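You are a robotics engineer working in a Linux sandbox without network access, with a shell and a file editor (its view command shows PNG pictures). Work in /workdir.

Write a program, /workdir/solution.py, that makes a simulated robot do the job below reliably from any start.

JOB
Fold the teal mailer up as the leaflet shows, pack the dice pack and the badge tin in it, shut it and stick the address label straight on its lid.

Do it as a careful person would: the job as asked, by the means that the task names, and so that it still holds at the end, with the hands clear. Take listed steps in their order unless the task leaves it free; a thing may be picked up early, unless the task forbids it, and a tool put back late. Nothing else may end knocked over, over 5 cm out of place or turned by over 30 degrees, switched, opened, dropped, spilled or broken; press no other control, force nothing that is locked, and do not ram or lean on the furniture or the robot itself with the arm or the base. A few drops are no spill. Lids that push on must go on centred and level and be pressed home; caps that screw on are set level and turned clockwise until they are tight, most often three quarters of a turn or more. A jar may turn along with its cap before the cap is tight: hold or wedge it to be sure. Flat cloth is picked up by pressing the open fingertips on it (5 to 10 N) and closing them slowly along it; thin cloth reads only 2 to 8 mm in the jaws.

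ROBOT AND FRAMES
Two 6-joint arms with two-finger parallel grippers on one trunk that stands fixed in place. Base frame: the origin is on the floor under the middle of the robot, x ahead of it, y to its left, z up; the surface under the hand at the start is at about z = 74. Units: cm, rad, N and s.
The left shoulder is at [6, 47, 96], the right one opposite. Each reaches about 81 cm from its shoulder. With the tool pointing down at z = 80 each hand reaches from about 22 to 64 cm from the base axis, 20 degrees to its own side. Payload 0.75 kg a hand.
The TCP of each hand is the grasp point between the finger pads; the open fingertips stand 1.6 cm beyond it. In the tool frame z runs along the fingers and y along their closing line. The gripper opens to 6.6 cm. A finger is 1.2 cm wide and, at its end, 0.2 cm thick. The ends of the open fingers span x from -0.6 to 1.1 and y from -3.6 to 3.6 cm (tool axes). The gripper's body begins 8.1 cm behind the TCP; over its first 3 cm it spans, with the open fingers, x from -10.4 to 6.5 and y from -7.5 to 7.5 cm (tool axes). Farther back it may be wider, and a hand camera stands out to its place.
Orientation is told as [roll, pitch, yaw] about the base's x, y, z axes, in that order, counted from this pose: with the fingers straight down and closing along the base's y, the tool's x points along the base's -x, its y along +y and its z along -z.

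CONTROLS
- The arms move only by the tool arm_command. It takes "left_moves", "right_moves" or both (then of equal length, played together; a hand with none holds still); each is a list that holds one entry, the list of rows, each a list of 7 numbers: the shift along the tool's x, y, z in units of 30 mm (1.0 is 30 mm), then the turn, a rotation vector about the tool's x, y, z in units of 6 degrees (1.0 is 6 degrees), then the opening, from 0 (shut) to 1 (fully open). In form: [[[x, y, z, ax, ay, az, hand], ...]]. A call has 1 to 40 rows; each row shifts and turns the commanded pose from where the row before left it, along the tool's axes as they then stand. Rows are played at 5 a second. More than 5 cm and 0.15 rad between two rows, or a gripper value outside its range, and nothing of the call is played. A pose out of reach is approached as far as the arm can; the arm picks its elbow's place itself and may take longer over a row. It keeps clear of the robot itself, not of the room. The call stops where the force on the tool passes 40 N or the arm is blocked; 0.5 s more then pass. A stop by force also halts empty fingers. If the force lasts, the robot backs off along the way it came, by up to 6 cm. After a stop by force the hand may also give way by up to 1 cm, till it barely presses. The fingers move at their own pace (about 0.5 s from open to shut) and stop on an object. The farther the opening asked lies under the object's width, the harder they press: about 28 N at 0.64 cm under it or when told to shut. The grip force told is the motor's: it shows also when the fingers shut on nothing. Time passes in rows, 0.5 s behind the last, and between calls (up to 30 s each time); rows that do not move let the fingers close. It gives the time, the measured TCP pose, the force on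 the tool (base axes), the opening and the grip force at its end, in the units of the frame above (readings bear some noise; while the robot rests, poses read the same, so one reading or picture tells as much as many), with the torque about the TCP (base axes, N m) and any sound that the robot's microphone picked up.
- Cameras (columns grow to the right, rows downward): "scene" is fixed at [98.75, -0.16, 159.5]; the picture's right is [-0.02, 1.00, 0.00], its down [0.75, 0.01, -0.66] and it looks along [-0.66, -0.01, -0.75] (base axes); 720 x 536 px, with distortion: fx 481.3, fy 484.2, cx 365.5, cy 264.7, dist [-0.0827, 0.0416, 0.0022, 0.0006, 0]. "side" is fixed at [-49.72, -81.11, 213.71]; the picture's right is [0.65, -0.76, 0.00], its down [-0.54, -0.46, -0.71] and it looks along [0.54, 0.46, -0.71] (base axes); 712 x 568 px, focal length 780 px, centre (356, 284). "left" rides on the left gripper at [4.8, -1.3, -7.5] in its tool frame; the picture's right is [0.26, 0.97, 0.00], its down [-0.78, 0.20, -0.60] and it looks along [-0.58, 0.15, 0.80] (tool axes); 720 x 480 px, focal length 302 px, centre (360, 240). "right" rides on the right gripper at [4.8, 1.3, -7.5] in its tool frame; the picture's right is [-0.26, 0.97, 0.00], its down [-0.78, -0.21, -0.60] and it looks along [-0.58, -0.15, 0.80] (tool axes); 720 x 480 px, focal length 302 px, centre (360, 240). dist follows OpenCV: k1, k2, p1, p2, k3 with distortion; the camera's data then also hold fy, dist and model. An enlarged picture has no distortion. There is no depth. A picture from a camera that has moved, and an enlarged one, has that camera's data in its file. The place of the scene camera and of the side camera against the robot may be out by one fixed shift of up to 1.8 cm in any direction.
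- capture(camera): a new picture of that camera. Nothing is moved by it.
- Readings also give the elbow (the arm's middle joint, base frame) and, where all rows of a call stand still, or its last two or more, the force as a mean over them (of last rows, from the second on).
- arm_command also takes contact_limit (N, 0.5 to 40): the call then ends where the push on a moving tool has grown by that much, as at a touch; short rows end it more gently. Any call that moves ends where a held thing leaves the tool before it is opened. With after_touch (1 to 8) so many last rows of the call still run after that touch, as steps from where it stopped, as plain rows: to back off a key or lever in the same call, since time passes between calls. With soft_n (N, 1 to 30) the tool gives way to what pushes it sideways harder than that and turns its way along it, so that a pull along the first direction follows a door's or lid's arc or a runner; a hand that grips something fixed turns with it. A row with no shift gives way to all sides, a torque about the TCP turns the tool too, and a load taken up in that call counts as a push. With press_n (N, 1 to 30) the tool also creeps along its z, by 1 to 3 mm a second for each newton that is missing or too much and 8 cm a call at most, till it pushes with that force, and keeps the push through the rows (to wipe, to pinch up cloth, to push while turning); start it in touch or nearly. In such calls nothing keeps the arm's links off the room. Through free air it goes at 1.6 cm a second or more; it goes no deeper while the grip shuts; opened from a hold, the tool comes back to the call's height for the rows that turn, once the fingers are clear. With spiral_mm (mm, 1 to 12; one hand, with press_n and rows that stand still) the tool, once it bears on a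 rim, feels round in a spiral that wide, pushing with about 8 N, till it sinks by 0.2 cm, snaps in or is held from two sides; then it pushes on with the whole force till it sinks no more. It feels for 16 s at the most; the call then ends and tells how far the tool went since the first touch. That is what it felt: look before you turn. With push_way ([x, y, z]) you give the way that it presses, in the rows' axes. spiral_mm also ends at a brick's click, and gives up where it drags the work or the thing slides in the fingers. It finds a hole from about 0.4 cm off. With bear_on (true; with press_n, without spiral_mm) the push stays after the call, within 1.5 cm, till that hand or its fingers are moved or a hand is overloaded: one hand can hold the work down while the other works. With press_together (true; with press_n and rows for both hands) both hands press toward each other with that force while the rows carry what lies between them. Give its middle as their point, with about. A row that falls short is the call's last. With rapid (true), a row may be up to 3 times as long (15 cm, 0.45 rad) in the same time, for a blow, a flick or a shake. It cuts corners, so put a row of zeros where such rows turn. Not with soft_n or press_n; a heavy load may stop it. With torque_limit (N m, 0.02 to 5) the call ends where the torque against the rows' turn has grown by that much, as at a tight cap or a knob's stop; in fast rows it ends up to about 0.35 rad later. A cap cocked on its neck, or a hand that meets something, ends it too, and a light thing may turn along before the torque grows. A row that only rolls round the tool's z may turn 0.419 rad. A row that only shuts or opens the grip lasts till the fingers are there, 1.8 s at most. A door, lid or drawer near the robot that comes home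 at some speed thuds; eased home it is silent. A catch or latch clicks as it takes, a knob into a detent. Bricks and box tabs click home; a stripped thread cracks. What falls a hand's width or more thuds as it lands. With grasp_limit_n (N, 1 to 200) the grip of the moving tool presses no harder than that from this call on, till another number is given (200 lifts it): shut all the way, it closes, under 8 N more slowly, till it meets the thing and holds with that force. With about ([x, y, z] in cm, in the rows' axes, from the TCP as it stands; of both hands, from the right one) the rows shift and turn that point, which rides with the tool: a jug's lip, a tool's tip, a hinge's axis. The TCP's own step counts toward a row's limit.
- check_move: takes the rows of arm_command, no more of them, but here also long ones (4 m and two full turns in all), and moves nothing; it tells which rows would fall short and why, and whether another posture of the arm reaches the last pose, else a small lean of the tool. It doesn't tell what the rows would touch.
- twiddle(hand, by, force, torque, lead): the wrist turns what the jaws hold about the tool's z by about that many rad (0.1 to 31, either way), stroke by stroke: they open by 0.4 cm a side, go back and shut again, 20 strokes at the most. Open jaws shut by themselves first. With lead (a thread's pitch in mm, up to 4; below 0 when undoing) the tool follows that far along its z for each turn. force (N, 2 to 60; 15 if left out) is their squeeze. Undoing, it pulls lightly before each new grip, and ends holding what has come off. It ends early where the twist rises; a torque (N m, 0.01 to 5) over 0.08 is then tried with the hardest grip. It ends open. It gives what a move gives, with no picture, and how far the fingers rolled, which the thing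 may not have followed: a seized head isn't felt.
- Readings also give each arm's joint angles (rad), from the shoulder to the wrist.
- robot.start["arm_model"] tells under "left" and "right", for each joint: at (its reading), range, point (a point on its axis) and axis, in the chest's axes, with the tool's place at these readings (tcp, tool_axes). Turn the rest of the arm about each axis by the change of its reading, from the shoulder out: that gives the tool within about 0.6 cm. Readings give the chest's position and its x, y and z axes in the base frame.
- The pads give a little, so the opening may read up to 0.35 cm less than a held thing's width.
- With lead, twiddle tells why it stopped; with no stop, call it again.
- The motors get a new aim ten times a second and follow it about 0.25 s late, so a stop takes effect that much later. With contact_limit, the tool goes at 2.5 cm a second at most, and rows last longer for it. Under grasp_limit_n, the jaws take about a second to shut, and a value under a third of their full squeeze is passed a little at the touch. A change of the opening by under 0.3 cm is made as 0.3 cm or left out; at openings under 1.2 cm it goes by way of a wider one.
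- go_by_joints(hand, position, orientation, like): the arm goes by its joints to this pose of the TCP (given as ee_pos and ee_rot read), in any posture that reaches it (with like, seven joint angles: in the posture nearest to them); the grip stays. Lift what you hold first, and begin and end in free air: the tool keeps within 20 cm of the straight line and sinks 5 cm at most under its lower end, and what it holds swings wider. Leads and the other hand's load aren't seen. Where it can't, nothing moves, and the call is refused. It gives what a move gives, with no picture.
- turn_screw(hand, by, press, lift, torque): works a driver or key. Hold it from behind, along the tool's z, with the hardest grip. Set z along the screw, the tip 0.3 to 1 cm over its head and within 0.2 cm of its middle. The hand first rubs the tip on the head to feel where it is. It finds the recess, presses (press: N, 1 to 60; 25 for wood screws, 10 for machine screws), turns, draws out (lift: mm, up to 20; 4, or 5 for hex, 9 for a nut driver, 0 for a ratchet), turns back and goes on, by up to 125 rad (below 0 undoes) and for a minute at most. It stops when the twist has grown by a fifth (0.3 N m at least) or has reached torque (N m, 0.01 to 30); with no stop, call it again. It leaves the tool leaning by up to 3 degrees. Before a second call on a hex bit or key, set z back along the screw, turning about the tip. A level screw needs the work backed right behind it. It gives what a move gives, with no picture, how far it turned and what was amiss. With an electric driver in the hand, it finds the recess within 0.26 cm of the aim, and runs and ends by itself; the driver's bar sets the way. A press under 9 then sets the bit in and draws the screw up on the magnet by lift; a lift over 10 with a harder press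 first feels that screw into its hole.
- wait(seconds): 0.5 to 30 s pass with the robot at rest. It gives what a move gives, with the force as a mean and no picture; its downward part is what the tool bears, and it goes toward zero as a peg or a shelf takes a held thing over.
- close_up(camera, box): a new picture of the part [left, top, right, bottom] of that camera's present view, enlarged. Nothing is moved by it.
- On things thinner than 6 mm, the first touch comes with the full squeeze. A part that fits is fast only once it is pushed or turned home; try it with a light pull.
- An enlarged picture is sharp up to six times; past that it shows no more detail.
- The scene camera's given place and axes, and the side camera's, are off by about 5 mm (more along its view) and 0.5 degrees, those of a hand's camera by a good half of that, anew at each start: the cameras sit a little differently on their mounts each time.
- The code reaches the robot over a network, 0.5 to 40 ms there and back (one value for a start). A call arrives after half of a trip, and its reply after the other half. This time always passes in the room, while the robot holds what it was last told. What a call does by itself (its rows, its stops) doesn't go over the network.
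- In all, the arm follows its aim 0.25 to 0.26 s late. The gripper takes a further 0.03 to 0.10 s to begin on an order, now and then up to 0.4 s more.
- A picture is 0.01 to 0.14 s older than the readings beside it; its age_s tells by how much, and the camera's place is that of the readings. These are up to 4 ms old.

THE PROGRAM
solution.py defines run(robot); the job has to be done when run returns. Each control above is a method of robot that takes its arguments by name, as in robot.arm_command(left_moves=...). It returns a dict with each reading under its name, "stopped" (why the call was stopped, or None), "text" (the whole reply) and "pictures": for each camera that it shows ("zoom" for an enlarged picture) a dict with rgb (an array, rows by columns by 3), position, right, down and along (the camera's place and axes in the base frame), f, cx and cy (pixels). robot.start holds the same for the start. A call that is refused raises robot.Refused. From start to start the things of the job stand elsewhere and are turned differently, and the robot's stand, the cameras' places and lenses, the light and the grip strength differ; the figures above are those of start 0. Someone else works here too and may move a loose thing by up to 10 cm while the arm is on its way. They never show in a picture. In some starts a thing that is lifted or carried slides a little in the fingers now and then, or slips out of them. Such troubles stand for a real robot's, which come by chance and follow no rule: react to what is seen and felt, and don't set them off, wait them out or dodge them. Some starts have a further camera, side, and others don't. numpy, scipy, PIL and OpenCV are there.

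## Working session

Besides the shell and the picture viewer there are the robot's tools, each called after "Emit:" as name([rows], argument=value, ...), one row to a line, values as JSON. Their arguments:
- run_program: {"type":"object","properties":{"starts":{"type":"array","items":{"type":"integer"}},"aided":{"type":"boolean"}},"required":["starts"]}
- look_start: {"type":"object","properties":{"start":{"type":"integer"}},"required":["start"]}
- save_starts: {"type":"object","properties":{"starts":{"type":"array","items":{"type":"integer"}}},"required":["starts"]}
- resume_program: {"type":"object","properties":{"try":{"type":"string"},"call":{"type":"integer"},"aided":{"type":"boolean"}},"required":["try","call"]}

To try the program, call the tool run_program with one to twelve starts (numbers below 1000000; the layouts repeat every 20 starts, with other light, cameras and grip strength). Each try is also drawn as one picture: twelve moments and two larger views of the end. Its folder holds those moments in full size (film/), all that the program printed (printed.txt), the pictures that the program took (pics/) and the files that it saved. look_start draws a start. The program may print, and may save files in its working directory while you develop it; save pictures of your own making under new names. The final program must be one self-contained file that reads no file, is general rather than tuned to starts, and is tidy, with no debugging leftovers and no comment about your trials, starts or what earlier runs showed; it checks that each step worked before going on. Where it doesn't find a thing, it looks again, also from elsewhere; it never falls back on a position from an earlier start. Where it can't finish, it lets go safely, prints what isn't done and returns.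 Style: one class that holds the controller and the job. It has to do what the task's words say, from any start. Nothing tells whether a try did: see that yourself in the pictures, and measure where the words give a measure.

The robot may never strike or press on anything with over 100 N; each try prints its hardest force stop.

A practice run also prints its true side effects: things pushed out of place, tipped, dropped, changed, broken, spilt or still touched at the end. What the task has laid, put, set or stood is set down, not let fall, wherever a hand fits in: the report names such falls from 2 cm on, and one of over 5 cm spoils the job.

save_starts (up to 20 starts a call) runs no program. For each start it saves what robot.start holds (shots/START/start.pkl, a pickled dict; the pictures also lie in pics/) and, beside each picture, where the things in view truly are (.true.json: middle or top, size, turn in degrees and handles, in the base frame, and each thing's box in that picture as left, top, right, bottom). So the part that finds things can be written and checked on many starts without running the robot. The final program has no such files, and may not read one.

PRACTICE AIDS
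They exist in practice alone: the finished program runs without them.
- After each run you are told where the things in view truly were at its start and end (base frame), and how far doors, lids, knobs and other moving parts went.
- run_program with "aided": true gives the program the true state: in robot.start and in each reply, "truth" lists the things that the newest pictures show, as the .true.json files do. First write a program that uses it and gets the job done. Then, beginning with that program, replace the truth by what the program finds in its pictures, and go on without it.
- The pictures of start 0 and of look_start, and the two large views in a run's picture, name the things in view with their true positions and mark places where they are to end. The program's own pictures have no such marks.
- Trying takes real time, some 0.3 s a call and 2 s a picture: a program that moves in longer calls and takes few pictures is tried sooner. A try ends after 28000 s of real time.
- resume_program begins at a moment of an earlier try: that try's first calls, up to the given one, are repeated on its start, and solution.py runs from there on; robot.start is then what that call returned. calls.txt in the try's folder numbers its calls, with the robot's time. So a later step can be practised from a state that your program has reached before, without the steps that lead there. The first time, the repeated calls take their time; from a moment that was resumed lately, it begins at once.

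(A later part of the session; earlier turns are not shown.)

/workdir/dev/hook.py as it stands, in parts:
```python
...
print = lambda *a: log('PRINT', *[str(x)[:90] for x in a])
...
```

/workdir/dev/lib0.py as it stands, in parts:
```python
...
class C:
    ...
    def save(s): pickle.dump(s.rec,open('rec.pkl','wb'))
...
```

```bash
cd /workdir && sed -n 1,400p src/d_job.py
```

```text
    # Working the card

    def insist(self, step, done, scan=None, tries=4):
        """Repeats a step until it has worked, looking at the mailer after each go."""
        for _ in range(tries):
            if done():
                return
            try:
                step()
                self.survey(scan)
            except RuntimeError as trouble:
                print('Trying again:', trouble)
                self.withdraw()
                self.box = self.search_card([self.look(side) for side in HANDS])
                self.stand_by(*HANDS)
                self.survey(scan)
        if not done():
            raise RuntimeError('the card does not stay as it should')

    def lies_at(self, place, leeway):
        return np.linalg.norm((self.box - (*place, SQUARE)) * (.75, .75, 13)) < leeway

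    def lay(self, place, step):
        """Brings the mailer square to a place, with more leeway after each go."""
        leeway = iter(np.linspace(1, 2.5, 6))
        self.insist(step, lambda: self.lies_at(place, next(leeway)), tries=5)

    def way_to(self, place, pace):
        """Shifts and turns, in the mailer's frame, that take it square to a place."""
        shift, spin = self.in_box((*place, SQUARE))[0], SQUARE - self.box[2]
        count = int(max(2, np.linalg.norm(shift) / pace, abs(spin) / .06))
        return [(shift * u, turn(UP * spin * u)) for u in np.arange(1, count + 1) / count]

    def drag(self, place, x, y):
        """Slides the mailer under two fingertips; it ends away from the robot, which takes up the joints' play."""
        def slide(spot):
            path = [spot] + [shift + Q @ spot for shift, Q in way]
            ways = [unit(b - a + 1e-6) * [1, 1, 0] for a, b in zip(path, path[1:])]
            return [key(at, push=2 * ahead - 6.5 * UP) for at, ahead in zip(path[1:], ways)]

        way = self.way_to((place[0] - 3, place[1]), .8)
        way += [(way[-1][0] + way[-1][1] @ [0, run, 0], way[-1][1]) for run in (.75, 1.5, 2.25, 3)]
        self.swing({side: key((side * x, y, 8), self.squared() @ lean(side, 12, -7), 0) for side in HANDS})
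        self.move({side: [key((side * x, y, 1.5)), key((side * x, y, .35), rows=2), key(push=-6.5 * UP)] for side in HANDS})
        spots = {side: vec(*self.tip(side)[:2], .35) for side in HANDS}
        self.move({side: slide(spots[side]) for side in HANDS})
        self.box = vec(*place, SQUARE)
        for _ in range(4):
            lags = {side: (spots[side] - self.tip(side)) * [1, 1, 0] for side in HANDS}
            if max(map(np.linalg.norm, lags.values())) < .4:
                break
            self.move({side: [key(push=self.push[side] + 1.5 * lags[side], rows=2)] for side in HANDS})
        self.move({side: [key(push=-6.5 * UP, rows=2), key(push=0), key(spots[side] + UP * 1.2, rows=2),
                          key(spots[side] + [side * 2, -1, 8])] for side in HANDS})
        self.stand_by(*HANDS)

    def pin(self, x, y, R, force):
        """The right hand's fingertips hold flat card down on the table."""
        self.swing({RIGHT: key((x + 4, y - 2, 7.5), R, 0)})
        self.go(RIGHT, key((x, y, 3.3)), key((x, y, 1.3)), key((x, y, .32), rows=3), key(push=-force * UP))

    def unpin(self):
        at = self.goal(RIGHT)[0]
        self.go(RIGHT, key(push=-4 * UP, rows=2), key(push=0), key(at + UP, rows=2), key(at + UP * 3), key(at + [4, -2, 7]))

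    def pry(self, side, hinge, y, length, top, force, rows):
        """Pushes a fingertip against a flat flap's cut edge and carries the edge up by friction."""
        R, way = lean(side, 18), inward(side, 1, 0)
        edge = vec(side * (hinge + length), y, 0)
        self.swing({side: key(edge - way * 1.5 + UP * 7, R, .7, finger=lower(R))})
        near = edge + UP * .06
        for _ in range(4):
            self.go(side, key(near - way + UP * .7, push=0), key(near - way * .6, push=-2 * UP, rows=2),
                    key(near - way * .1, push=way * force - 2 * UP, rows=2))
            short = (edge - self.tip(side)) @ way
            if -.6 < short < .45 and self.tip(side)[2] < .17:
                break
            near = near + UP * (.09 if short > .45 else -.13)
        self.go(side, key(edge - way * .1, push=way * force - 8 * UP, rows=3))
        arc = [key(edge + way * length - (length + .1) * (way * np.cos(a) - UP * np.sin(a)),
                   push=force * (way * np.cos(a) - UP * np.sin(a))) for a in np.radians(np.linspace(0, top, rows + 1)[1:])]
        height = length * np.sin(np.radians(top))
        self.go(side, key(push=way * force - UP, rows=2), *arc, key(), key(edge - way * .5 + UP * height, push=0),
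                key(edge - way * 1.5 + UP * 5), pace=5)

    def scoop(self, edge, at, R):
        """The left hand slides a finger under a raised flap and pinches it."""
        way = unit(R[:, 2] * [1, 1, 0])
        under = vec(*edge, 0) + way * 1.5
        self.swing({LEFT: key(under - way * 3.5 + UP * 6, R, .4, finger=lower(R))})
        self.go(LEFT, key(under - way * 3.3 + UP), key(under - way * 3 + UP * .45, rows=2), key(under + UP * .45, rows=5),
                key(under + UP), key(at - UP * .2, rows=3), key(at, jaw=0, rows=5), key(rows=3, finger=0))
        if self.width(LEFT) > .08:
            return True
        self.leave(LEFT, key(jaw=.4), key(at - R[:, 2] * 6))
        return False

    def raise_back(self):
        """Takes the lid by its left wing and pulls the back wall up and over by it, sparing the lid's crease."""
        def wing(back, fold=None):
            fold = np.interp(back, [0, 60], [40, 8]) if fold is None else fold
            return flap_grip({'back': back, 'lid': max(-7, -back / 3), 'left wing': fold}, 'left wing', -11.4, 18, -18)

        first = self.folds['back'] * (self.folds['back'] > 28)
        if not first:
            self.pin(4, 16, lean(RIGHT, 35), 18)
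            self.pry(LEFT, 8.22, 17.6, 4.92, top=42, force=5.5, rows=4)
            pinched = self.scoop((-13.1, 18.5), *wing(0))
            self.unpin()
            if not pinched:
                return self.stand_by(RIGHT)
        self.pin(4, -3.6, tilt(RIGHT, 42, -10, -100), 16)
        if first:
            at, R = wing(first, 5)[0], wing(first)[1]
            self.swing({LEFT: key(at - R[:, 2] * 9 + [0, -8, 0], R, .8)})
            self.go(LEFT, key(at - R[:, 2] * 6), key(at, rows=4), key(*wing(first), jaw=0, rows=5), key(rows=2))
        self.go(LEFT, *[key(*wing(back)) for back in np.arange(75, first, -5)[::-1]], key(rows=5), key(*wing(62), rows=2))
        self.unpin()
        self.pin(17.8, 0, lean(RIGHT, 22), 16)
        self.go(LEFT, *[key(*wing(back)) for back in range(67, 133, 5)])
        self.wait(5)
        self.go(LEFT, *[key(*wing(*folds)) for folds in ((125, 4), (117, 0), (109, -12), (100, -22), (92, -22), (85, -5))])
        at, R = wing(85, -5)
        self.leave(LEFT, key(jaw=.5, rows=4), key(at - R[:, 2] * 6), key(at - R[:, 2] * 8 + [0, -8, 0]))
        self.unpin()
        self.stand_by(RIGHT)
        self.folds['back'] = 68

    def squash(self, end, x, r):
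        """Presses a wall slowly far past upright, so that its crease sets square."""
        way = on_wall(end, x, 151, r)[1]
        self.go(LEFT, key(on_wall(end, x, 151, r)[0], push=way * 7, rows=10))
        for force in np.minimum(7 + .7 * np.arange(1, 13), 13):
            _, y, z = self.tip(LEFT)
            angle = np.degrees(np.arctan2(z - CARD / 2, end * y - 5.4)) + 2
            if angle > 157:
                break
            self.go(LEFT, key(on_wall(end, x, max(151, angle + 3), r)[0], push=way * force, rows=5))
        self.wait(1)

    def set_back(self):
        """Reaches behind the raised lid and presses the back wall over; the hand's camera passes wide of the tuck flap."""
        def wall(angle, r=5, force=0, rows=1, hand=(28, -8)):
            at, way = on_wall(1, -4, angle, r)
            return key(at, lean(LEFT, *hand), push=way * force, rows=rows)

        def behind(angle):
            at = on_wall(1, -6, angle, 14)[0] + [0, 6, 0]
            return [key((-21, -2, 17), lean(LEFT, 40), 0), key(at + [-14, 0, 2], lean(LEFT, 50)), key(at, lean(LEFT, 50, -6))]

        over = [key((-5, 8, 13), lean(LEFT, 50, -22)), wall(105, 11, hand=(48, -26)), wall(118, 8, hand=(40, -22))]
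        self.pin(17.8, 0, lean(RIGHT, 22), 16)
        self.go(LEFT, *behind(self.folds['back']), *over, wall(128, 6, 1.5), wall(135, 5, 2.5, 3), wall(142, 5, 4, 3))
        self.squash(1, -4, 5)
        self.go(LEFT, wall(140), wall(128, 6), *over[::-1], *behind(80)[::-1])
        self.unpin()
        self.stand_by(*HANDS)
        self.folds.update({'back': 94, 'left back ear': -38, 'right back ear': -38})

    def raise_front(self):
        """Takes the front wall by its left ear and bends it until its edge stays off the table."""
        def ear(front):
            folds = {'front': front, 'left front ear': np.interp(front, [0, 50], [40, 30])}
            return flap_grip(folds, 'left front ear', -12.3, -8.6, 6)

        self.pin(4, -3.6, tilt(RIGHT, 48, 10, -105), 16)
        self.pry(LEFT, 9, -8, 4.9, top=45, force=3, rows=5)
        if self.scoop((-13.9, -8.7), *ear(0)):
            self.go(LEFT, *[key(*ear(front)) for front in (*range(5, 46, 5), 40, 30)])
            at, R = ear(30)
            self.leave(LEFT, key(jaw=.4, rows=4), key(at - R[:, 2] * 5))
        self.unpin()
        self.stand_by(RIGHT)

    def set_front(self):
        """Ploughs the front wall up from below and presses it over."""
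        def wall(angle, r=5.2, force=0, rows=1):
            at, way = on_wall(-1, 5, angle, r)
            return key(at, push=way * force, rows=rows)

        first = max(8, self.folds['front'] - 15)
        start = on_wall(-1, 5, 0, 7)[0]
        self.pin(12, -1.5, tilt(RIGHT, 42, -5, -100), 16)
        self.swing({LEFT: key((-8, -13, 10), tilt(LEFT, 15, 60, 30), 0)})
        self.go(LEFT, key(start + UP * 7, tilt(LEFT, 34, 58, 30)), key(start + UP * .55), wall(first, 5.3),
                *[wall(a, force=np.interp(a, [15, 45], [.5, 2.2])) for a in range(15, 136, 8) if a > first], wall(142, 5.2, 4, 4))
        self.squash(-1, 5, 5.2)
        self.go(LEFT, *[wall(angle) for angle in range(143, 70, -12)], wall(60, 7), key((-8, -10, 10)))
        self.unpin()
        self.stand_by(*HANDS)
        self.folds.update({'front': 92, 'left front ear': -31, 'right front ear': -31})

    def pinch(self, side, at, R, jaw, force):
        """Comes down over a standing panel's edge, pinches it and bears down on it."""
        self.go(side, key(at - R[:, 2] * 5.5, R, jaw, finger=0), key(at, rows=4), key(jaw=0, rows=4), key(rows=2),
                key(push=-force * UP, rows=3))
        if not .08 < self.width(side) < 1.3:
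            raise RuntimeError(f'the {HANDS[side]} hand missed the card')

    def unpinch(self, side, *keys):
        at, R = self.goal(side)
        self.leave(side, key(jaw=.5, rows=3), key(at - R[:, 2] * 6), *keys)

    def steady(self, side):
        """The other hand holds the mailer for work on one side: by the front wall, or by the finished left wall."""
        if side == LEFT and not self.holds(RIGHT):
            self.swing({RIGHT: key((9, -5.4, 12), lean(RIGHT, 18, 0, 90), .55)})
            self.pinch(RIGHT, vec(6, -5.4, 3.6), lean(RIGHT, 18, 0, 90), .55, 10)
        if side == RIGHT and not self.holds(LEFT):
            self.swing({LEFT: key((-9, -5, 12), lean(LEFT, 0, 30), .45)})
            self.pinch(LEFT, vec(-9, -1, 3.8), lean(LEFT, 0, 30), .45, 10)

    def carry(self, side, place):
        """The hand that holds the mailer for work on one side slides it square to a place."""
        self.steady(side)
        at, R = self.goal(-side)
        self.go(-side, key(push=-UP), *[key(shift + Q @ at, Q @ R) for shift, Q in self.way_to(place, 1.2)],
                key(push=-10 * UP, rows=2))
        self.box = vec(*place, SQUARE)

    def bring(self, side, place):
        self.insist(lambda: self.carry(side, place), lambda: np.linalg.norm(self.box[:2] - place) < 1.6)

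    def put_back(self):
        self.carry(RIGHT, FOR_REST)
        self.unpinch(LEFT)

    def fold_ear(self, side, end):
        """A fingertip takes one ear round, well past square; at the back the hand passes the lid's wing."""
        name = f"{HANDS[side]} {'front' if end < 0 else 'back'} ear"
        folds = {**self.folds, 'front': 90} if side == LEFT else self.folds
        hand = ([48] * 4, (8, 0, -5, -5), [15] * 4) if end < 0 else ((50, 52, 52, 52), (-10, 15, 17, 22), (0, -18, -15, 15))

        def ear(angle, off=.5, force=0):
            height = np.interp(angle, [90, 152], [1.9, 1.5])
            at, Q = on_panel({**folds, name: angle}, name, side * 12.2, end * (5.25 + height), -off)
            return key(at, tilt(side, *[np.interp(angle, [-10, 40, 80, 140], row) for row in hand]), push=Q[:, 2] * force)

        start = ear(min(self.folds[name], 0))
        before = start['at'] + [0, end * 2.4, 0]
        self.swing({side: key((side * 19, before[1] * .6, 8), start['R'], 0)})
        self.go(side, key(before + [side * 3.5, 0, 4.5]), key(before + [side, 0, .5]), key(before), start,
                *[ear(angle, force=np.interp(angle, [0, 25], [0, .8])) for angle in np.linspace(0, 156, 14)])
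        self.wait(3)
        self.go(side, *[ear(angle) for angle in np.linspace(156, 75, 5)[1:]], key(ear(75, 6)['at'] + UP * 3))
        self.folds[name] = 90

    def fold_ears(self, side):
        self.steady(side)
        for end, wall in ((-1, 'front'), (1, 'back')):
            if self.folds[f'{HANDS[side]} {wall} ear'] < 75:
                self.fold_ear(side, end)
        self.stand_by(side)

    def take_side(self, side, last):
        """Runs the open fingers along a side wall's faces and raises it to an angle."""
        angle = self.folds[HANDS[side] + ' outer wall']
        if angle < 25:
            R = lean(side, 50)
            self.swing({side: key(beside(side, 24.5, 7), R, .9, finger=lower(R))})
            keys = [key(beside(side, 23.5, 1.5)), key(beside(side, 21, 1), rows=3),
                    key(beside(side, 19.5, 1.3), push=inward(side, .3, .3), rows=2),
                    key(beside(side, 17.3, 2.2), jaw=.7, push=inward(side, .6, .8), rows=3)]
        else:
            R = lean(side, min(50, 88 - angle))
            self.swing({side: key(on_side(side, angle, 15), R, .9)})
            keys = [key(on_side(side, angle, 7), rows=5), key(on_side(side, angle, 6.3), jaw=.4, finger=lower(lean(side, 50)))]
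        for to, by, back, jaw in ((33, 50, 0, .4), (55, 32, 0, .3), (72, 15, 15, .3), (89, -3, 25, .3)):
            if angle < to <= last:
                push = inward(side, np.cos(np.radians(by)), np.sin(np.radians(by)))
                keys.append(key(on_side(side, to, 6.2), lean(side, by, back), jaw, 3, push))
        self.go(side, *keys)

    def pry_side(self, side, heel):
        """Prises a flat side wall up; the hand on the finished wall can heel the mailer to bring the edge off the table."""
        self.steady(side)
        upright = self.goal(-side)[1]
        self.go(-side, key(R=ry(-heel) @ upright, rows=2))
        self.pry(side, 9.33, 0, 12.24, top=48, force=3, rows=9)
        self.go(-side, key(R=upright, rows=2))
        self.stand_by(side)

    def raise_side(self, side):
        self.steady(side)
        if side == RIGHT and (self.folds['lid'] > 3 or self.folds['right outer wall'] > 25):
            self.straighten_lid()
        self.take_side(side, 89)
        self.wait(2)
        self.leave(side, key(on_side(side, 72, 6.5), lean(side, 15, 15)), key(on_side(side, 55, 7.5), lean(side, 32), .6),
                   key(on_side(side, 48, 15)))
        self.folds[HANDS[side] + ' outer wall'] = 50

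    def crease_side(self, side):
        """Clamps the inner wall right above the wall's top strip and bends the strip's outer crease."""
        self.steady(side)
        self.take_side(side, 72)
        self.go(side, key(on_side(side, 78, 6.15), lean(side, 5, 22), .3, 3, 0),
                key(on_side(side, 80, 6.15), jaw=0, rows=4, finger=0), key(rows=3),
                *[key(on_side(side, angle, 6.15), lean(side, by, 23), rows=4) for angle, by in ((68, -10), (58, -25), (50, -40))])
        self.wait(2)
        self.leave(side, key(R=lean(side, -12, 23)), key(jaw=.4, rows=3), key((side * 12.3, -3, 13), lean(side, 0, 22)))
        self.folds.update({HANDS[side] + ' outer wall': 50, HANDS[side] + ' wall top': 42})

    def roll_side(self, side):
        """One finger curls the inner wall down inside; a low squeeze and a push send its tabs into the slots."""
        bent = self.folds[HANDS[side] + ' wall top'] + self.folds[HANDS[side] + ' inner wall']
        curl = CURL_AGAIN if bent > 70 else CURL
        keys = [key(beside(side, x, z), lean(side, by, back), jaw, 3, inward(side, *push)) for x, z, by, back, jaw, *push in curl]
        self.steady(side)
        self.swing({side: key(keys[0]['at'] + UP * 4, keys[0]['R'], 1, finger=-lower(keys[0]['R']))})
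        self.go(side, *keys, key(rows=2))
        for z in (1.3, 1, .9):
            if self.width(side) > 1.2:
                self.go(side, key(beside(side, 8.6, z), lean(side, 0, 26), .4, 3, 0, finger=0), key(rows=2),
                        key(beside(side, 9, z), jaw=0, rows=5), key(rows=5))
        closed = .5 < self.width(side) < 1.2
        if closed:
            self.go(side, key(beside(side, 9, 1.2), push=-8 * UP, rows=6), key(beside(side, 9, 1), push=-14 * UP, rows=6))
            for _ in range(7):
                if not self.clicked:
                    self.go(side, key(push=self.push[side] - 2 * UP * (self.strain(side) < 29), rows=2), key(rows=6))
        self.go(side, key(self.tip(side), push=0, rows=3), key(jaw=.4, rows=3), key((side * 9, -4, 8.5)))
        if closed:
            self.go(side, key(beside(side, 8.8, 8.5), lean(side, 0, 22, 72), 0), key(beside(side, 8.8, 6.9), rows=3),
                    key(beside(side, 8.8, 6.35), rows=3), key(beside(side, 8.8, 6.2), push=-19 * UP, rows=12))
            self.wait(5)
            self.folds.update({f'{HANDS[side]} {name}': 90 for name in ('outer wall', 'wall top', 'inner wall')})
        self.leave(side, key((side * 9, -3, 10)))

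    def pinch_tuck(self, side):
        """One hand takes the raised lid by its tuck flap."""
        at, R = tuck_grip(side, self.folds['lid'], self.folds['tuck'])
        before = at - R[:, 2] * 6
        self.swing({side: key(before + [side * 16, -7, 0], R, .8)})
        self.go(side, key(before + [side * 8, -2.4, .5]))
        self.pinch(side, at, R, .8, 6)

    def straighten_lid(self):
        """Pushes a lid back that leans forward, where its wing would be in the way of the rising side wall."""
        at = on_panel({'back': 90, 'lid': -8}, 'tuck', 6, 23.3, .8)[0]
        self.swing({RIGHT: key(at + [6, -8, 0], tilt(RIGHT, 55, 18, 15), 0)})
        self.go(RIGHT, key(at + [0, -6, 0]), key(at, push=vec(0, 1.5, 0), rows=12), key(rows=8))
        self.leave(RIGHT, key(at + [0, -4, 0], rows=4), key(at + [6, -8, 0]))
        self.folds['lid'] = 0

    def reopen(self):
        """Takes a tuck flap that has missed its way in by its side edge and raises the lid again."""
        def tuck(lid):
            return flap_grip({**self.folds, 'lid': lid}, 'tuck', -6, 24.3, 0)

        at, R = tuck(self.folds['lid'])
        self.press_strip()
        self.swing({LEFT: key(at - R[:, 2] * 10, R, .5)})
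        self.go(LEFT, key(at - R[:, 2] * 4), key(at, rows=4), key(jaw=0, rows=4), key(rows=2),
                *[key(*tuck(lid), rows=2) for lid in np.linspace(self.folds['lid'], -8, 10)])
        self.wait(3)
        at, R = tuck(0)
        self.leave(LEFT, key(at, R), key(jaw=.6, rows=3), key(at - R[:, 2] * 8))
        self.release_strip()
        self.stand_by(RIGHT)
        self.folds['lid'] = 12

    def fold_wing(self, side):
        name = HANDS[side] + ' wing'

        def wing(angle, off=.5, r=3.5, force=0):
            at, Q = on_panel({'back': 89, name: angle}, name, side * (8.22 + r), 16.6, -off)
            return key(at, tilt(side, 55, np.interp(angle, [60, 160], [10, 30]), 15), push=Q[:, 2] * force)

        self.pinch_tuck(-side)
        self.swing({side: key((side * 19, 3, 13), tilt(side, 55, 10, 15), 0)})
        self.go(side, wing(-20, 2, 7), wing(-10, 1.3),
                *[wing(angle, force=np.interp(angle, [0, 20], [0, 1.6])) for angle in np.linspace(0, 168, 18)])
        self.wait(4)
        self.leave(side, *[wing(angle) for angle in np.linspace(168, 80, 5)[1:]], key(wing(80, 7)['at'] + UP * 2))
        self.unpinch(-side, key((-side * 17, -2, 23)))
        self.folds[name] = 99

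    def press_strip(self):
        """The right hand holds the mailer down, clear of the wing, with a finger laid across its wall: a tip would dig in."""
        R = tilt(RIGHT, 72, 12)
        self.swing({RIGHT: key((15, -5.2, 12), R, 0)})
        self.go(RIGHT, key((8.4, -4.5, 8), finger=lower(R)), key((7.95, -4.5, 7), rows=2), key((7.95, -4.5, 6.35), rows=3),
                key(push=-6 * UP, rows=4))

    def release_strip(self):
        self.go(RIGHT, key(push=0, rows=2), key((8.6, -4.7, 7), rows=3), key((13, -5.5, 9)))

    def crease_tuck(self):
        """Bends the tuck flap square; it springs half way back."""
        self.press_strip()
        self.pinch_tuck(LEFT)
        self.go(LEFT, *[key(*tuck_grip(LEFT, *folds))
                        for folds in np.linspace((self.folds['lid'], self.folds['tuck']), (-8, 88), 12)])
        self.wait(3)
        self.go(LEFT, key(*tuck_grip(LEFT, -6, 70), push=0), key(*tuck_grip(LEFT, -4, 50)))
        self.unpinch(LEFT, key((-16, -4, 22)))
        self.release_strip()
        self.stand_by(RIGHT)
        self.folds.update({'lid': 1, 'tuck': 45})
```

```bash
cd /workdir && sed -n 401,767p src/d_job.py
```

```text
    def shut_lid(self):
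        """Two fingertips astride the tuck's crease curl it in, lead it behind the front wall and press the lid home."""
        def faces(lid, tuck, r):
            folds = {'back': 89, 'lid': lid + 1, 'tuck': tuck}
            return on_panel(folds, 'lid', -2.5, 21.73 - r, 0)[0], on_panel(folds, 'tuck', -2.5, 21.73 + r, 0)[0]

        def hand(back):
            return lean(LEFT, 6, back, -90)

        def astride(lid, tuck, r):
            on_lid, on_tuck = faces(lid, tuck, r)
            span = on_lid - on_tuck
            R = hand(np.degrees(np.arctan2(span[2], span[1])))
            return key((on_lid + on_tuck) / 2, R, np.linalg.norm(span) / SPAN, 3, 3 * R[:, 2], finger=0)

        def shove(lid, back, force):
            return key(faces(lid, 90, 2.6)[0], hand(back), None, 6, -force * UP, -near)

        near = -np.sign(hand(0)[1, 1])
        first = self.folds['lid'] + self.folds['back'] - 90
        lids, tucks = np.linspace(first + 1, first + 9, 4), np.linspace(self.folds['tuck'], 112, 4)
        above = faces(first, tucks[0], 3)[1] + [0, .3, 4]
        self.press_strip()
        self.swing({LEFT: key(above + [-12, -7, 1], hand(45), 1)})
        self.go(LEFT, key(above + [0, -5, 1]), key(above, hand(first + 4), finger=near), key(rows=2),
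                *[key(faces(lid, tuck, 3)[1], hand(first - less), jaw, 4, -force * UP) for lid, tuck, less, jaw, force in
                  zip(lids, tucks, (0, 3, 8, 12), (1, 1, .95, .75), (0, 2, 3, 3))], key(rows=2))
        self.go(LEFT, *[astride(lid, 128, 3.2) for lid in np.linspace(lids[-1] + 5, 62, 9)], astride(67, 122, 2.9), key(rows=2))
        self.go(LEFT, shove(73, 25, 1), shove(77, 16, 1))
        self.release_strip()
        self.go(LEFT, shove(85, 0, 2), shove(90, -8, 3), shove(92, -10, 6))
        self.wait(6)
        self.stand_by(RIGHT)
        self.leave(LEFT, key(faces(88, 90, 2.6)[0]), key((-4, -4, 14)))
        self.folds.update({'lid': 90, 'tuck': 90})

    def press_lid(self):
        """Presses a lid home whose tuck flap is in already."""
        self.swing({LEFT: key((-6, -3, 15), lean(LEFT, 12), .8)})
        self.go(LEFT, key((0, -2.5, 10)), key((0, -2.5, 6), push=-7 * UP, rows=14))
        self.wait(4)
        self.leave(LEFT, key((0, -2.5, 7), rows=2), key((-4, -4, 14)))
        self.folds.update({'lid': 90, 'tuck': 90})

    # The loose things

    def look_over(self, side, spot, height, floor=0):
        """A view of a spot on the table from above."""
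        heading = np.arctan2(spot[1] - SHOULDERS[side][1], spot[0] - SHOULDERS[side][0])
        at, Q = self.in_box((*spot[:2], heading))
        self.swing({side: key(at + Q @ vec(-height * .4, 0, floor + height), Q @ ry(-10) @ DOWN, 1)})
        return self.look(side)

    def seek(self, side, name):
        """Looks for a thing where it was last seen, then from one spot after another, and closes in on it."""
        floor = FEEDER_TOP if name == LABEL else 0
        spots = [(self.places[name], 13)] if name in self.places else []
        for spot, height in spots + [(spot, 22) for spot in SEARCH[side]]:
            for _ in range(3):
                try:
                    met, place = self.find_thing(self.look_over(side, spot, height, floor), name, floor)
                except RuntimeError:
                    break
                if met < .35:
                    break
                if met > .65 and height < 20 and np.linalg.norm(place[:2] - spot[:2]) < 4:
                    self.places[name] = place
                    return place
                spot, height = place, 13
        raise RuntimeError(f'the {name} is not to be seen')

    def room(self, side, poses):
        """How much room the joints, and the hand before the robot's own platform, have in (tip, tool axes) poses."""
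        least = .6
        for at, wanted in poses:
            try:
                q = self.solve(side, at - wanted @ TIP, wanted)
            except RuntimeError:
                return -np.inf
            tcp, R = self.true_pose(side, q, self.cal[side])
            x, _, z = (tcp + HAND_CORNERS @ R.T).T
            gap = np.maximum(x - PLATFORM[0], z - PLATFORM[1]).min()
            askew = np.linalg.norm(turn_vector(R.T @ box_frame(self.box)[1] @ wanted))
            least = min(least, (q - Q_LOW).min() - askew, (Q_HIGH - q).min() - askew, q[4] - .1, gap / 4)
        return least

    def grasp_for(self, name, place):
        """The left hand's axes for taking a thing: across its width if it can, with the fingers clear of its neighbour."""
        at, Q = self.in_box(place)
        others = [self.in_box(spot)[0] for other, spot in self.places.items() if other not in (name, LABEL)]
        choices = []
        for angle in range(0, 360, 90 if name == DICE else 20):
            about = (Q if name == DICE else np.eye(3)) @ rz(angle)
            awkward = sum(max(0, 5 - np.linalg.norm(at + about[:, 0] * x - other)) for other in others for x in (-3.6, 3.6))
            awkward += .7 * (name == DICE and angle % 180 == 0)
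            for aside, back in ((0, 14), (0, 24), (0, 4), (8, 14), (-8, 14)):
                R = about @ lean(LEFT, aside, back, 180)
                room = self.room(LEFT, [(at + shift, R) for shift in (UP * .75, UP * 5, UP * 5 - R[:, 2] * 7)])
                choices.append((room - awkward - .02 * abs(aside) - .01 * abs(back - 14) + .05 * about[0, 0], R))
        return at + UP * .75, max(choices, key=lambda choice: choice[0])[1]

    def pick(self, name):
        """Takes a thing off the table, after a last look from right above it."""
        place = self.seek(LEFT, name)
        for _ in range(4):
            at, R = self.grasp_for(name, place)
            self.swing({LEFT: key(at - R[:, 2] * 7 + UP * 4, R, 1)})
            self.go(LEFT, key(at - R[:, 2] * 7))
            met, seen = self.find_thing(self.look(LEFT), name, 0)
            if met > .6 and np.linalg.norm(seen[:2] - place[:2]) < 1.2 and (name == TIN or abs(np.sin(seen[2] - place[2])) < .15):
                break
            self.go(LEFT, key(at + UP * 11))
            place = seen if met > .6 else self.seek(LEFT, name)
        else:
            raise RuntimeError(f'the {name} does not lie still')
        at = self.in_box(seen)[0] + UP * .75
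        self.go(LEFT, key(at - R[:, 2] * 2.5), key(at, rows=4), key(rows=2), key(jaw=0, rows=4), key(rows=2))
        if self.width(LEFT) > 1.3:
            self.go(LEFT, key(at + UP * 4.5, rows=3))
        if self.width(LEFT) < 1.3:
            raise RuntimeError(f'the {name} was missed')

    def put(self, at, back_off):
        """Sets the held thing down and lets go."""
        self.go(LEFT, key(at + UP * 2), key(at, rows=4), key(rows=2))
        held = self.width(LEFT)
        self.go(LEFT, key(jaw=min(1, (held + 1.1) / SPAN), rows=3), key(rows=3), key(at + back_off))
        if held < 1.3:
            raise RuntimeError('it slipped out of the fingers')

    def clutter(self, spot):
        """How far the colours around a spot differ, which is little where the table is bare."""
        view = self.look_over(LEFT, spot, 18)
        pixels = project(vec(*spot, TABLE) + DISC, view['eye'], view['axes'])[0]
        colours = cv2.GaussianBlur(view['image'], (0, 0), 1.5) + 10
        return np.ptp(np.percentile(sample(colours[..., 2] / colours.sum(2), pixels), (1, 99)))

    def make_room(self):
        """Moves a thing aside that lies where the left side wall is to be worked."""
        def in_the_way(name):
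            return 27 < self.places[name][0] < 61 and self.places[name][1] < 31

        def move_aside(name):
            spot = min(SPARE_SPOTS, key=lambda spot: max(self.clutter(spot), .03))
            self.pick(name)
            at = self.in_box((*spot, 0))[0] + UP * .8
            turns = [rz(angle) @ self.goal(LEFT)[1] for angle in sorted(range(-180, 180, 30), key=abs)]
            R = max(turns, key=lambda R: min(.3, self.room(LEFT, [(at, R), (at + UP * 10, R)])))
            self.swing({LEFT: key(at + UP * 4.5, R)})
            self.put(at, UP * 10)
            self.places[name] = vec(*spot, 0)
            self.seek(LEFT, name)
            self.stand_by(LEFT)

        for name in (DICE, TIN):
            self.seek(LEFT, name)
        self.stand_by(LEFT)
        for name in (DICE, TIN):
            self.insist(lambda: move_aside(name), lambda: not in_the_way(name))

    def is_packed(self, name):
        return name in self.places and (np.abs(self.in_box(self.places[name])[0][:2]) < (7, 4.2)).all()

    def look_inside(self, name):
        self.go(LEFT, key((0, -2, 11), jaw=1))
        met, place = self.find_thing(self.look(LEFT), name, CARD)
        if met > .4 and abs(self.in_box(place)[0][0]) < 7:
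            self.places[name] = place
        self.go(LEFT, key((-18, -6, 14)))
        self.stand_by(LEFT)

    def pack(self, name, x):
        """Carries a thing low to the mailer and sets it down inside; one that got lost may have landed there too."""
        R = lean(LEFT, 0, 14, 180)
        try:
            self.pick(name)
            self.swing({LEFT: key((-26, -1, 5.3), R)})
            self.go(LEFT, key((-15, -2, 5.3)), key((-13, -2, 8.5)), key((x, -1.5, 8.5)), key((x, -.5, 6)))
            self.put(vec(x, -.5, 1.1), vec(0, -1.5, 8))
        except RuntimeError as trouble:
            print('Trying again:', trouble)
            self.withdraw()
            self.swing({LEFT: key((-18, -6, 14), R, 1)})
        self.look_inside(name)

    def peel_label(self):
        """The right hand pinches the label's free corner and lifts it off the feeder; returns its bearing on the label."""
        place = self.seek(RIGHT, LABEL)
        middle, Q = self.in_box((*place[:2], SQUARE + (place[2] - SQUARE + np.pi / 2) % np.pi - np.pi / 2))
        corner = middle + Q @ LABEL_CORNER + UP * FEEDER_TOP

        def ease(choice):
            bearing, by = choice
            R, landing = Q @ rz(-bearing) @ lean(RIGHT, by), rz(-bearing) @ lean(RIGHT, 79)
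            poses = [(corner + shift, R) for shift in (0, R[:, 2] * (-3, -3, 0), UP * 8, UP * 8 - R[:, 2] * 5)]
            poses += [(LABEL_SPOT + LABEL_CORNER + shift, landing) for shift in (UP, UP * 6, vec(12, -2, 10))]
            return min(self.room(RIGHT, poses), .3) - .004 * abs(bearing - 18) - .015 * (72 - by)

        bearing, by = max(((bearing, by) for bearing in range(-6, 28, 3) for by in (72, 66, 60)), key=ease)
        R = Q @ rz(-bearing) @ lean(RIGHT, by)
        way = unit(R[:, 2] * [1, 1, 0])
        self.swing({RIGHT: key(corner - way * 5 + UP * 10, R, .4)})
        self.go(RIGHT, key(corner - way * 3), key(corner, rows=5), key(rows=3), key(jaw=0, rows=4), key(rows=4))
        self.go(RIGHT, *[key(corner + Q @ vec(0, y, z), rows=6) for y, z in ((0, 1), (0, 2.5), (.5, 5), (0, 8))])
        return bearing

    def lay_label(self):
        """Lines the label up over the lid and lands it far corner first; the left hand holds it while the right slips out."""
        def landing(height, by):
            slack = 9.2 - np.sqrt(9.2 ** 2 - min(height, 3.3) ** 2)
            return key(corner + unit([-6.9, 6.1, 0]) * slack + UP * height, about @ lean(RIGHT, by), rows=6)

        bearing = self.peel_label()
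        corner, about = LABEL_SPOT + LABEL_CORNER, rz(-bearing)
        self.swing({RIGHT: key(corner + [12, -2, 10], about @ lean(RIGHT, 76))})
        self.go(RIGHT, key(corner + UP * 6, about @ lean(RIGHT, 80)), key(rows=5))
        middle, Q = self.see_label(HELD_LABEL, 6)
        spin = rz(-min(np.degrees(np.arctan2(Q[1, 0], Q[0, 0])), WIDEST_BEARING - bearing))
        corner, about = LABEL_SPOT + spin @ (corner - middle), spin @ about
        self.go(RIGHT, *[landing(height, 80) for height in (6, 3.5, 2.5, 1.6)], landing(1, 78))
        spot = LABEL_SPOT + [-1.7, .5, 0]
        self.swing({LEFT: key(spot + [-3, 0, 7], lean(LEFT, 20, 0, -90), .55)})
        self.go(LEFT, key(spot + UP * 3), key(spot + UP, rows=2), key(spot, push=-7 * UP, rows=5), key(rows=3))
        self.go(RIGHT, key(jaw=.15, rows=3, finger=lower(about @ lean(RIGHT, 78))), key(rows=3))
        self.go(RIGHT, key(self.goal(RIGHT)[0] + about @ [3, 0, 0], rows=6), key(corner + [10, -3, 6]))
        self.labelled = True
        self.stand_by(RIGHT)
        self.leave(LEFT, key(spot + [-1, 0, 5]))

    def see_label(self, name, height):
        """Middle and axes of the label at a height over the lid."""
        met, place = 0, None
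        for x, y in ((-1, -1), (-3, -4), (-3, 2)):
            if met < .65:
                self.swing({LEFT: key(LABEL_SPOT + [x, y, height + 10], lean(LEFT, 6, 3), 1)})
                met, place = max((met, place), self.find_thing(self.look(LEFT), name, LID_TOP + height), key=lambda found: found[0])
        if met < .45:
            raise RuntimeError('the label is not to be seen over the lid')
        middle, Q = self.in_box(place)
        return middle + UP * LID_TOP, Q * [np.sign(Q[0, 0]), np.sign(Q[0, 0]), 1]

    def rub_label(self):
        """Presses the label on all over."""
        middle, Q = self.see_label(LABEL, 0)
        dabs = []
        for spread in (1.4, 3.8, 6.2):
            for y in (0, 1.4, 2.8, -1.4, -2.8):
                at = middle + Q[:, 1] * y
                dabs += [key(at + UP * .8, Q @ lean(LEFT, 0, 8), spread / SPAN, 2), key(at, push=-4 * UP, rows=3),
                         key(at + UP * .8, push=0, rows=2)]
        self.go(LEFT, key(middle + UP * 3), *dabs)
        self.leave(LEFT, key(middle + UP * 6))

    # The job

    def find_mailer(self):
        self.park()
        self.box = self.search_card([self.look(side) for side in HANDS])
        self.insist(lambda: self.calibrate(FIRST_LOOKS), lambda: self.sightings)

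    def square_up(self):
        self.lay(FOR_LID, lambda: self.drag(FOR_LID, 11.5, 2.5))
        self.insist(lambda: self.calibrate(SECOND_LOOKS), lambda: len(self.sightings) > 1)

    def fold_back(self):
        def next_step():
            if self.folds['back'] < 54:
                return self.raise_back()
            return self.set_back() if self.lies_at(FOR_BACK, 1.8) else self.drag(FOR_BACK, 16, -2.5)

        self.insist(next_step, lambda: self.folds['back'] > 87,
                    {'back': (0, 110), 'lid': (-4, 28), 'left back ear': (-60, 10), 'right back ear': (-60, 10)}, tries=12)

    def fold_front(self):
        self.lay(FOR_FRONT, lambda: self.drag(FOR_FRONT, 16, -2.5))
        self.insist(self.raise_front, lambda: self.folds['front'] > 10, {'front': (0, 40), 'left front ear': (0, 40)}, tries=6)
        self.insist(self.set_front, lambda: self.folds['front'] > 85,
                    {'front': (0, 110), 'left front ear': (-60, 20), 'right front ear': (-60, 20)})

    def fold_ears_in(self, side):
        ears = {f'{HANDS[side]} {wall} ear': (-70, 110) for wall in ('front', 'back')}
        self.bring(side, FOR_SIDE[side])
        self.insist(lambda: self.fold_ears(side), lambda: all(self.folds[ear] > 75 for ear in ears), ears)

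    def fold_side(self, side):
        outer, top, inner = (f'{HANDS[side]} {name}' for name in ('outer wall', 'wall top', 'inner wall'))
        heels = cycle((3 * (side == RIGHT), 0))
        self.insist(lambda: self.pry_side(side, next(heels)), lambda: self.folds[outer] > 7, {outer: (0, 40)}, tries=6)
        self.insist(lambda: self.raise_side(side), lambda: self.folds[outer] > 35, {outer: (0, 80)})
        if side == RIGHT:
            self.bring(side, FOR_REST)
        self.insist(lambda: self.crease_side(side), lambda: self.folds[top] + self.folds[inner] > 25,
                    {top: (0, 70), outer: (30, 70)})

    def lock_side(self, side):
        outer, top, inner = (f'{HANDS[side]} {name}' for name in ('outer wall', 'wall top', 'inner wall'))
        self.clicked = False
        self.insist(lambda: self.roll_side(side), lambda: self.clicked and self.folds[outer] > 82,
                    {outer: (38, 94), top: (30, 94), inner: (2, 110)})
        self.locked |= {name for name in NAMES if name.startswith(HANDS[side]) and 'wing' not in name}
        self.folds.update(dict.fromkeys(self.locked, 90))
        self.unpinch(-side)

    def pack_things(self):
        for name, x in ((TIN, 3.3), (DICE, -3.3)):
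            self.insist(lambda: self.pack(name, x), lambda: self.is_packed(name), tries=6)

    def fold_wings(self):
        self.outlook = HIGH_OUTLOOK
        for side in HANDS:
            name = HANDS[side] + ' wing'
            self.insist(lambda: self.fold_wing(side), lambda: self.folds[name] > 87, {name: (0, 110), 'lid': (-10, 18)})

    def shut(self):
        def next_step():
            if self.folds['lid'] > 22:
                return self.press_lid() if self.folds['lid'] > 66 else self.reopen()
            if not self.lies_at(FOR_REST, 2.2):
                return self.put_back()
            return self.crease_tuck() if self.folds['tuck'] < 25 else self.shut_lid()

        self.insist(next_step, lambda: self.folds['lid'] > 76 and self.mismatch < .2, {'lid': (-10, 94), 'tuck': (-20, 110)}, tries=10)

    def stick_label(self):
        self.insist(self.lay_label, lambda: self.labelled, tries=3)
        self.rub_label()
        self.survey()
        middle, Q = self.see_label(LABEL, 0)
        if np.linalg.norm(middle - LABEL_SPOT) > 1.5 or abs(Q[1, 0]) > .1:
            raise RuntimeError('the label sits askew')

    def stages(self):
        return [('finding the mailer', self.find_mailer),
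                ('making room', self.make_room),
                ('laying the mailer square', self.square_up),
                ('folding the back wall', self.fold_back),
                ('folding the front wall', self.fold_front),
                ('folding the left ears', lambda: self.fold_ears_in(LEFT)),
                ('raising the left wall', lambda: self.fold_side(LEFT)),
                ('locking the left wall', lambda: self.lock_side(LEFT)),
                ('folding the right ears', lambda: self.fold_ears_in(RIGHT)),
                ('raising the right wall', lambda: self.fold_side(RIGHT)),
                ('locking the right wall', lambda: self.lock_side(RIGHT)),
                ('packing', self.pack_things),
                ('folding the wings', self.fold_wings),
                ('shutting the lid', self.shut),
                ('sticking the label on', self.stick_label)]

    def run(self):
        stages = self.stages()
        for i, (_, stage) in enumerate(stages):
            try:
                stage()
            except RuntimeError as trouble:
                print(f"Not done: {', '.join(name for name, _ in stages[i:])} ({trouble}).")
                break
        else:
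            print('The mailer is folded, packed, shut and labelled.')
        try:
            self.withdraw()
        except RuntimeError as trouble:
            print(f'The hands are not parked ({trouble}).')


def run(robot):
    MailerPacker(robot).run()
```

```bash
cd /workdir && cat src/b_motion.py; python3 - <<'E'
from PIL import Image
import glob
fs=sorted(glob.glob('runs/112_start83/pics/0[2-5]*_left.png'))[1:]
W=Image.new('RGB',(480*4,320*4))
for i,f in enumerate(fs[:16]):
    W.paste(Image.open(f).resize((480,320)),(480*(i%4),320*(i//4)))
W.save('v/a.png')
print(fs)
E
```

```text
class MailerPacker:
    """The controller of both arms and the job."""

    def __init__(self, robot):
        self.robot, self.reading = robot, robot.start
        self.box = vec(30, 0, SQUARE)
        self.folds = dict.fromkeys(NAMES[1:], 0.)
        self.places, self.balance, self.sightings, self.locked = {}, {}, [], set()
        self.clicked = self.labelled = False
        self.outlook, self.mismatch = LOW_OUTLOOK, 0
        self.cal = {side: CAL_MEAN.copy() for side in HANDS}
        self.sense = {side: np.zeros(6) for side in HANDS}
        self.finger = dict.fromkeys(HANDS, 0)
        self.sent, self.aim, self.push, self.jaw = {}, {}, {}, {}
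        for side in HANDS:
            self.take_over(side)

    # Moving

    def call(self, name, **arguments):
        try:
            reply = getattr(self.robot, name)(**arguments)
        except self.robot.Refused as refusal:
            raise RuntimeError(f'{name} was refused: {refusal}') from None
        if 'left_ee_pos' in reply:
            self.reading = reply
        self.clicked |= 'click' in reply['text']
        return reply

    def wait(self, seconds):
        self.call('wait', seconds=seconds)

    def width(self, side):
        return self.reading[HANDS[side] + '_width']

    def strain(self, side):
        return np.linalg.norm(self.reading[HANDS[side] + '_ft_force'])

    def joints(self, side):
        return np.delete(self.reading[HANDS[side] + '_joint angles'], 2)

    def take_over(self, side):
        """Carries on from where the arm now is."""
        R = Rotation.from_euler('xyz', self.reading[HANDS[side] + '_ee_rot']).as_matrix() @ DOWN
        self.sent[side] = vec(*self.reading[HANDS[side] + '_ee_pos']), R
        self.aim[side], self.push[side] = self.joints(side), np.zeros(3)
        self.jaw[side] = float(np.clip(self.width(side) / SPAN, 0, 1))

    def true_pose(self, side, q, cal):
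        tcp, R = arm_chain(side, q + cal[:6])[:2]
        return tcp + cal[6:9], R

    def tool(self, side, q):
        """TCP and tool axes in the mailer's frame."""
        tcp, R = self.true_pose(side, q, self.cal[side])
        origin, B = box_frame(self.box)
        return B.T @ (tcp - origin), B.T @ R

    def tip(self, side):
        """Where the leading fingertip has got to."""
        tcp, R = self.tool(side, self.joints(side))
        return tcp + R @ fingertip(self.width(side) / SPAN, self.finger[side])

    def goal(self, side):
        """Where the leading fingertip was sent, and the tool's axes there."""
        tcp, R = self.tool(side, self.aim[side])
        return tcp + R @ fingertip(self.jaw[side], self.finger[side]), R

    def solve(self, side, tcp, R, near=None):
        """Joint angles for a pose in the mailer's frame; at the end of a joint's range the tool turns a little."""
        origin, B = box_frame(self.box)
        tip, R = origin + B @ (tcp + R @ TIP) - self.cal[side][6:9], B @ R
        offsets = self.cal[side][:6]
        q = arm_joints(side, tip - R @ TIP, R)
        if near is not None:
            q -= 2 * np.pi * np.round((q - offsets - near) / (2 * np.pi))

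        def residuals(q):
            at, Q = arm_chain(side, q)[:2]
            return np.r_[(at + Q @ TIP - tip) * 2, turn_vector(R.T @ Q)]

        low, high = Q_LOW + offsets, Q_HIGH + offsets
        if (q < low).any() or (q > high).any():
            q = least_squares(residuals, np.clip(q, low + .01, high - .01), bounds=(low, high), max_nfev=30).x
            if np.linalg.norm(residuals(q)) > .3:
                raise RuntimeError(f'the {HANDS[side]} hand cannot reach {np.round(tcp, 1)}')
        return q - offsets

    def trace(self, side, keys, pace):
        """Straight steps through the waypoints: joints, opening, push and the finger that pushes."""
        tcp, R = self.tool(side, self.aim[side])
        q, jaw, push, finger, steps = self.aim[side], self.jaw[side], self.push[side], self.finger[side], []
        for waypoint in keys:
            finger = waypoint.get('finger', finger)
            at = tcp + R @ fingertip(jaw, finger)
            shift = waypoint.get('at', at) - at
            spin = turn_vector(R.T @ waypoint.get('R', R))
            opens, grows = waypoint.get('jaw', jaw) - jaw, waypoint.get('push', push) - push
            count = int(np.ceil(max(np.linalg.norm(shift) / pace, np.linalg.norm(spin) / .1,
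                                    np.linalg.norm(grows * [1, 1, .4]) / 2.5, waypoint['rows'])))
            for _ in range(count):
                at, R, jaw, push = at + shift / count, R @ turn(spin / count), jaw + opens / count, push + grows / count
                tcp = at - R @ fingertip(jaw, finger)
                q = self.solve(side, tcp, R, q)
                steps.append((q, jaw, push.round(6), finger))
        return steps

    def lead(self, side, steps):
        """The poses to command, so that sag, friction and the push leave the soft joints on their steps."""
        poses = []
        for q, jaw, push, finger in steps:
            self.sense[side] = np.clip(self.sense[side] + (q - self.aim[side]) / .002, -1, 1)
            self.aim[side], self.jaw[side], self.push[side], self.finger[side] = q, jaw, push, finger
            tcp, R, axes, places = arm_chain(side, q + self.cal[side][:6])
            load = np.cross(axes, tcp + R @ fingertip(jaw, finger) - places) @ box_frame(self.box)[1] @ push / 100
            weight = gravity_torque(side, q)
            friction = (FRICTION + LOAD_FRICTION * np.abs(weight)) * self.sense[side]
            poses.append((*arm_chain(side, q - SAG * weight + friction + load / STIFFNESS)[:2], jaw))
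        return poses

    def jump(self, side, tcp, R, like):
        """Commands a pose outright, so that the commanded pose is known again."""
        self.call('go_by_joints', hand=HANDS[side], position=tcp.tolist(), like=np.insert(like, 2, 0).tolist(),
                  orientation=Rotation.from_matrix(R @ DOWN).as_euler('xyz').tolist())
        self.sent[side] = tcp, R

    def send(self, poses):
        """Commands equally many poses of one hand or both; returns those that a harmless stop left over."""
        rows, aims = {side: [] for side in poses}, []
        for i, ends in enumerate(zip(*poses.values())):
            legs = {side: (*self.sent[side], *end) for side, end in zip(poses, ends)}
            count = int(np.ceil(max(max(np.linalg.norm(to - at) / 4.8, np.linalg.norm(turn_vector(R.T @ Q)) / .14, 1)
                                    for at, R, to, Q, _ in legs.values())))
            aims += [i] * count
            for side, (at, R, to, Q, jaw) in legs.items():
                spin = turn_vector(R.T @ Q) / count
                rows[side] += [np.r_[(to - at) @ R @ turn(spin * j) / count / 3, np.degrees(spin) / 6,
                                     np.clip(jaw, 0, 1)].tolist() for j in range(count)]
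                self.sent[side] = to, Q
        for first in range(0, len(aims), 40):
            reply = self.call('arm_command', **{HANDS[side] + '_moves': [rows[side][first:first + 40]] for side in rows})
            let_go = re.search(r'row (\d+) \((\w+) hand\): the held thing left', reply['stopped'] or '')
            if let_go and self.jaw[RIGHT if let_go[2] == 'right' else LEFT] > .1:
                i = aims[min(first + int(let_go[1]), len(aims) - 1)]
                rest = {side: poses[side][i:] if side in poses else [(*self.sent[side], self.jaw[side])] * (aims[-1] + 1 - i)
                        for side in HANDS}
                for side in HANDS:
                    self.jump(side, *rest[side][0][:2], self.joints(side))
                return rest
            if reply['stopped'] or 'out of reach' in reply['text']:
                raise RuntimeError(f"the arm stopped: {reply['stopped'] or 'out of reach'}")

    def play(self, steps):
        """Plays the steps of one hand or both; raises where the arms did not follow."""
        count = max(map(len, steps.values()))
        poses = {side: self.lead(side, path + path[-1:] * (count - len(path))) for side, path in steps.items()}
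        for _ in range(count + 2):
            poses = poses and self.send(poses)
        if any(np.abs(self.joints(side) - self.aim[side]).max() > .8 for side in steps):
            raise RuntimeError('an arm took another posture')

    def move(self, keys, pace=2.5):
        self.play({side: self.trace(side, waypoints, pace) for side, waypoints in keys.items()})

    def go(self, side, *keys, pace=2.5):
        self.move({side: keys}, pace)

    def swing(self, goals):
        """Takes the hands through free air, joint by joint, to one waypoint each."""
        steps = {}
        for side, goal in goals.items():
            jaw, finger = goal.get('jaw', self.jaw[side]), goal.get('finger', 0)
            q = self.solve(side, goal['at'] - goal['R'] @ fingertip(jaw, finger), goal['R'])
            count = int(np.abs(q - self.aim[side]).max() / .07) + 1
            steps[side] = [(q, jaw, np.zeros(3), finger) for q in np.linspace(self.aim[side], q, count + 1)[1:]]
        self.play(steps)

    def squared(self):
        """Turns directions meant for a mailer that lies square to the robot into the mailer's frame."""
        return turn([0, 0, SQUARE - self.box[2]])

    def in_box(self, place):
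        """Middle and axes, in the mailer's frame, of a place (x, y, turn) on the table."""
        origin, B = box_frame(self.box)
        at, R = box_frame(place)
        return B.T @ (at - origin), B.T @ R

    def holds(self, side):
        return self.push[side].any()

    def stand_by(self, *sides):
        """Brings the hands to the place from which they look at the mailer."""
        Q = self.squared()
        (x, y, z), by = self.outlook
        self.swing({side: key(Q @ vec(side * x, y, z), Q @ lean(side, by, 3), 1) for side in sides})

    def leave(self, side, *keys):
        """Takes a hand's push off and leads it away through the waypoints."""
        self.go(side, key(push=0, rows=2), *keys)
        self.stand_by(side)

    def park(self):
        for side in HANDS:
            tcp = vec(32, -26 * side, 101)
            self.jump(side, tcp, DOWN, arm_joints(side, tcp, DOWN))
            self.take_over(side)
            self.sent[side] = tcp, DOWN

    def withdraw(self):
        """Takes every push off, opens both hands, draws them back along their fingers and parks them."""
        for side in HANDS:
            self.take_over(side)
            with suppress(RuntimeError):
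                self.jump(side, self.sent[side][0] + UP * .7, self.sent[side][1], self.joints(side))
        for side, hand in HANDS.items():
            at, R = self.sent[side]
            jaw = min(1, self.jaw[side] + .2)
            clear = np.clip(TABLE + 26 - (at - R[:, 2] * 6)[2], 0, 12)
            rows = [[0, 0, 0, 0, 0, 0, jaw]] * 4 + [[0, 0, -.4, 0, 0, 0, jaw]] * 5
            rows += [[*map(float, R[2] * clear / 15), 0, 0, 0, jaw]] * 5
            self.call('arm_command', **{hand + '_moves': [rows]})
        self.park()

['runs/112_start83/pics/025_left.png', 'runs/112_start83/pics/028_left.png', 'runs/112_start83/pics/031_left.png', 'runs/112_start83/pics/033_left.png', 'runs/112_start83/pics/035_left.png', 'runs/112_start83/pics/038_left.png', 'runs/112_start83/pics/040_left.png', 'runs/112_start83/pics/043_left.png', 'runs/112_start83/pics/045_left.png', 'runs/112_start83/pics/047_left.png', 'runs/112_start83/pics/050_left.png', 'runs/112_start83/pics/052_left.png', 'runs/112_start83/pics/055_left.png']
```

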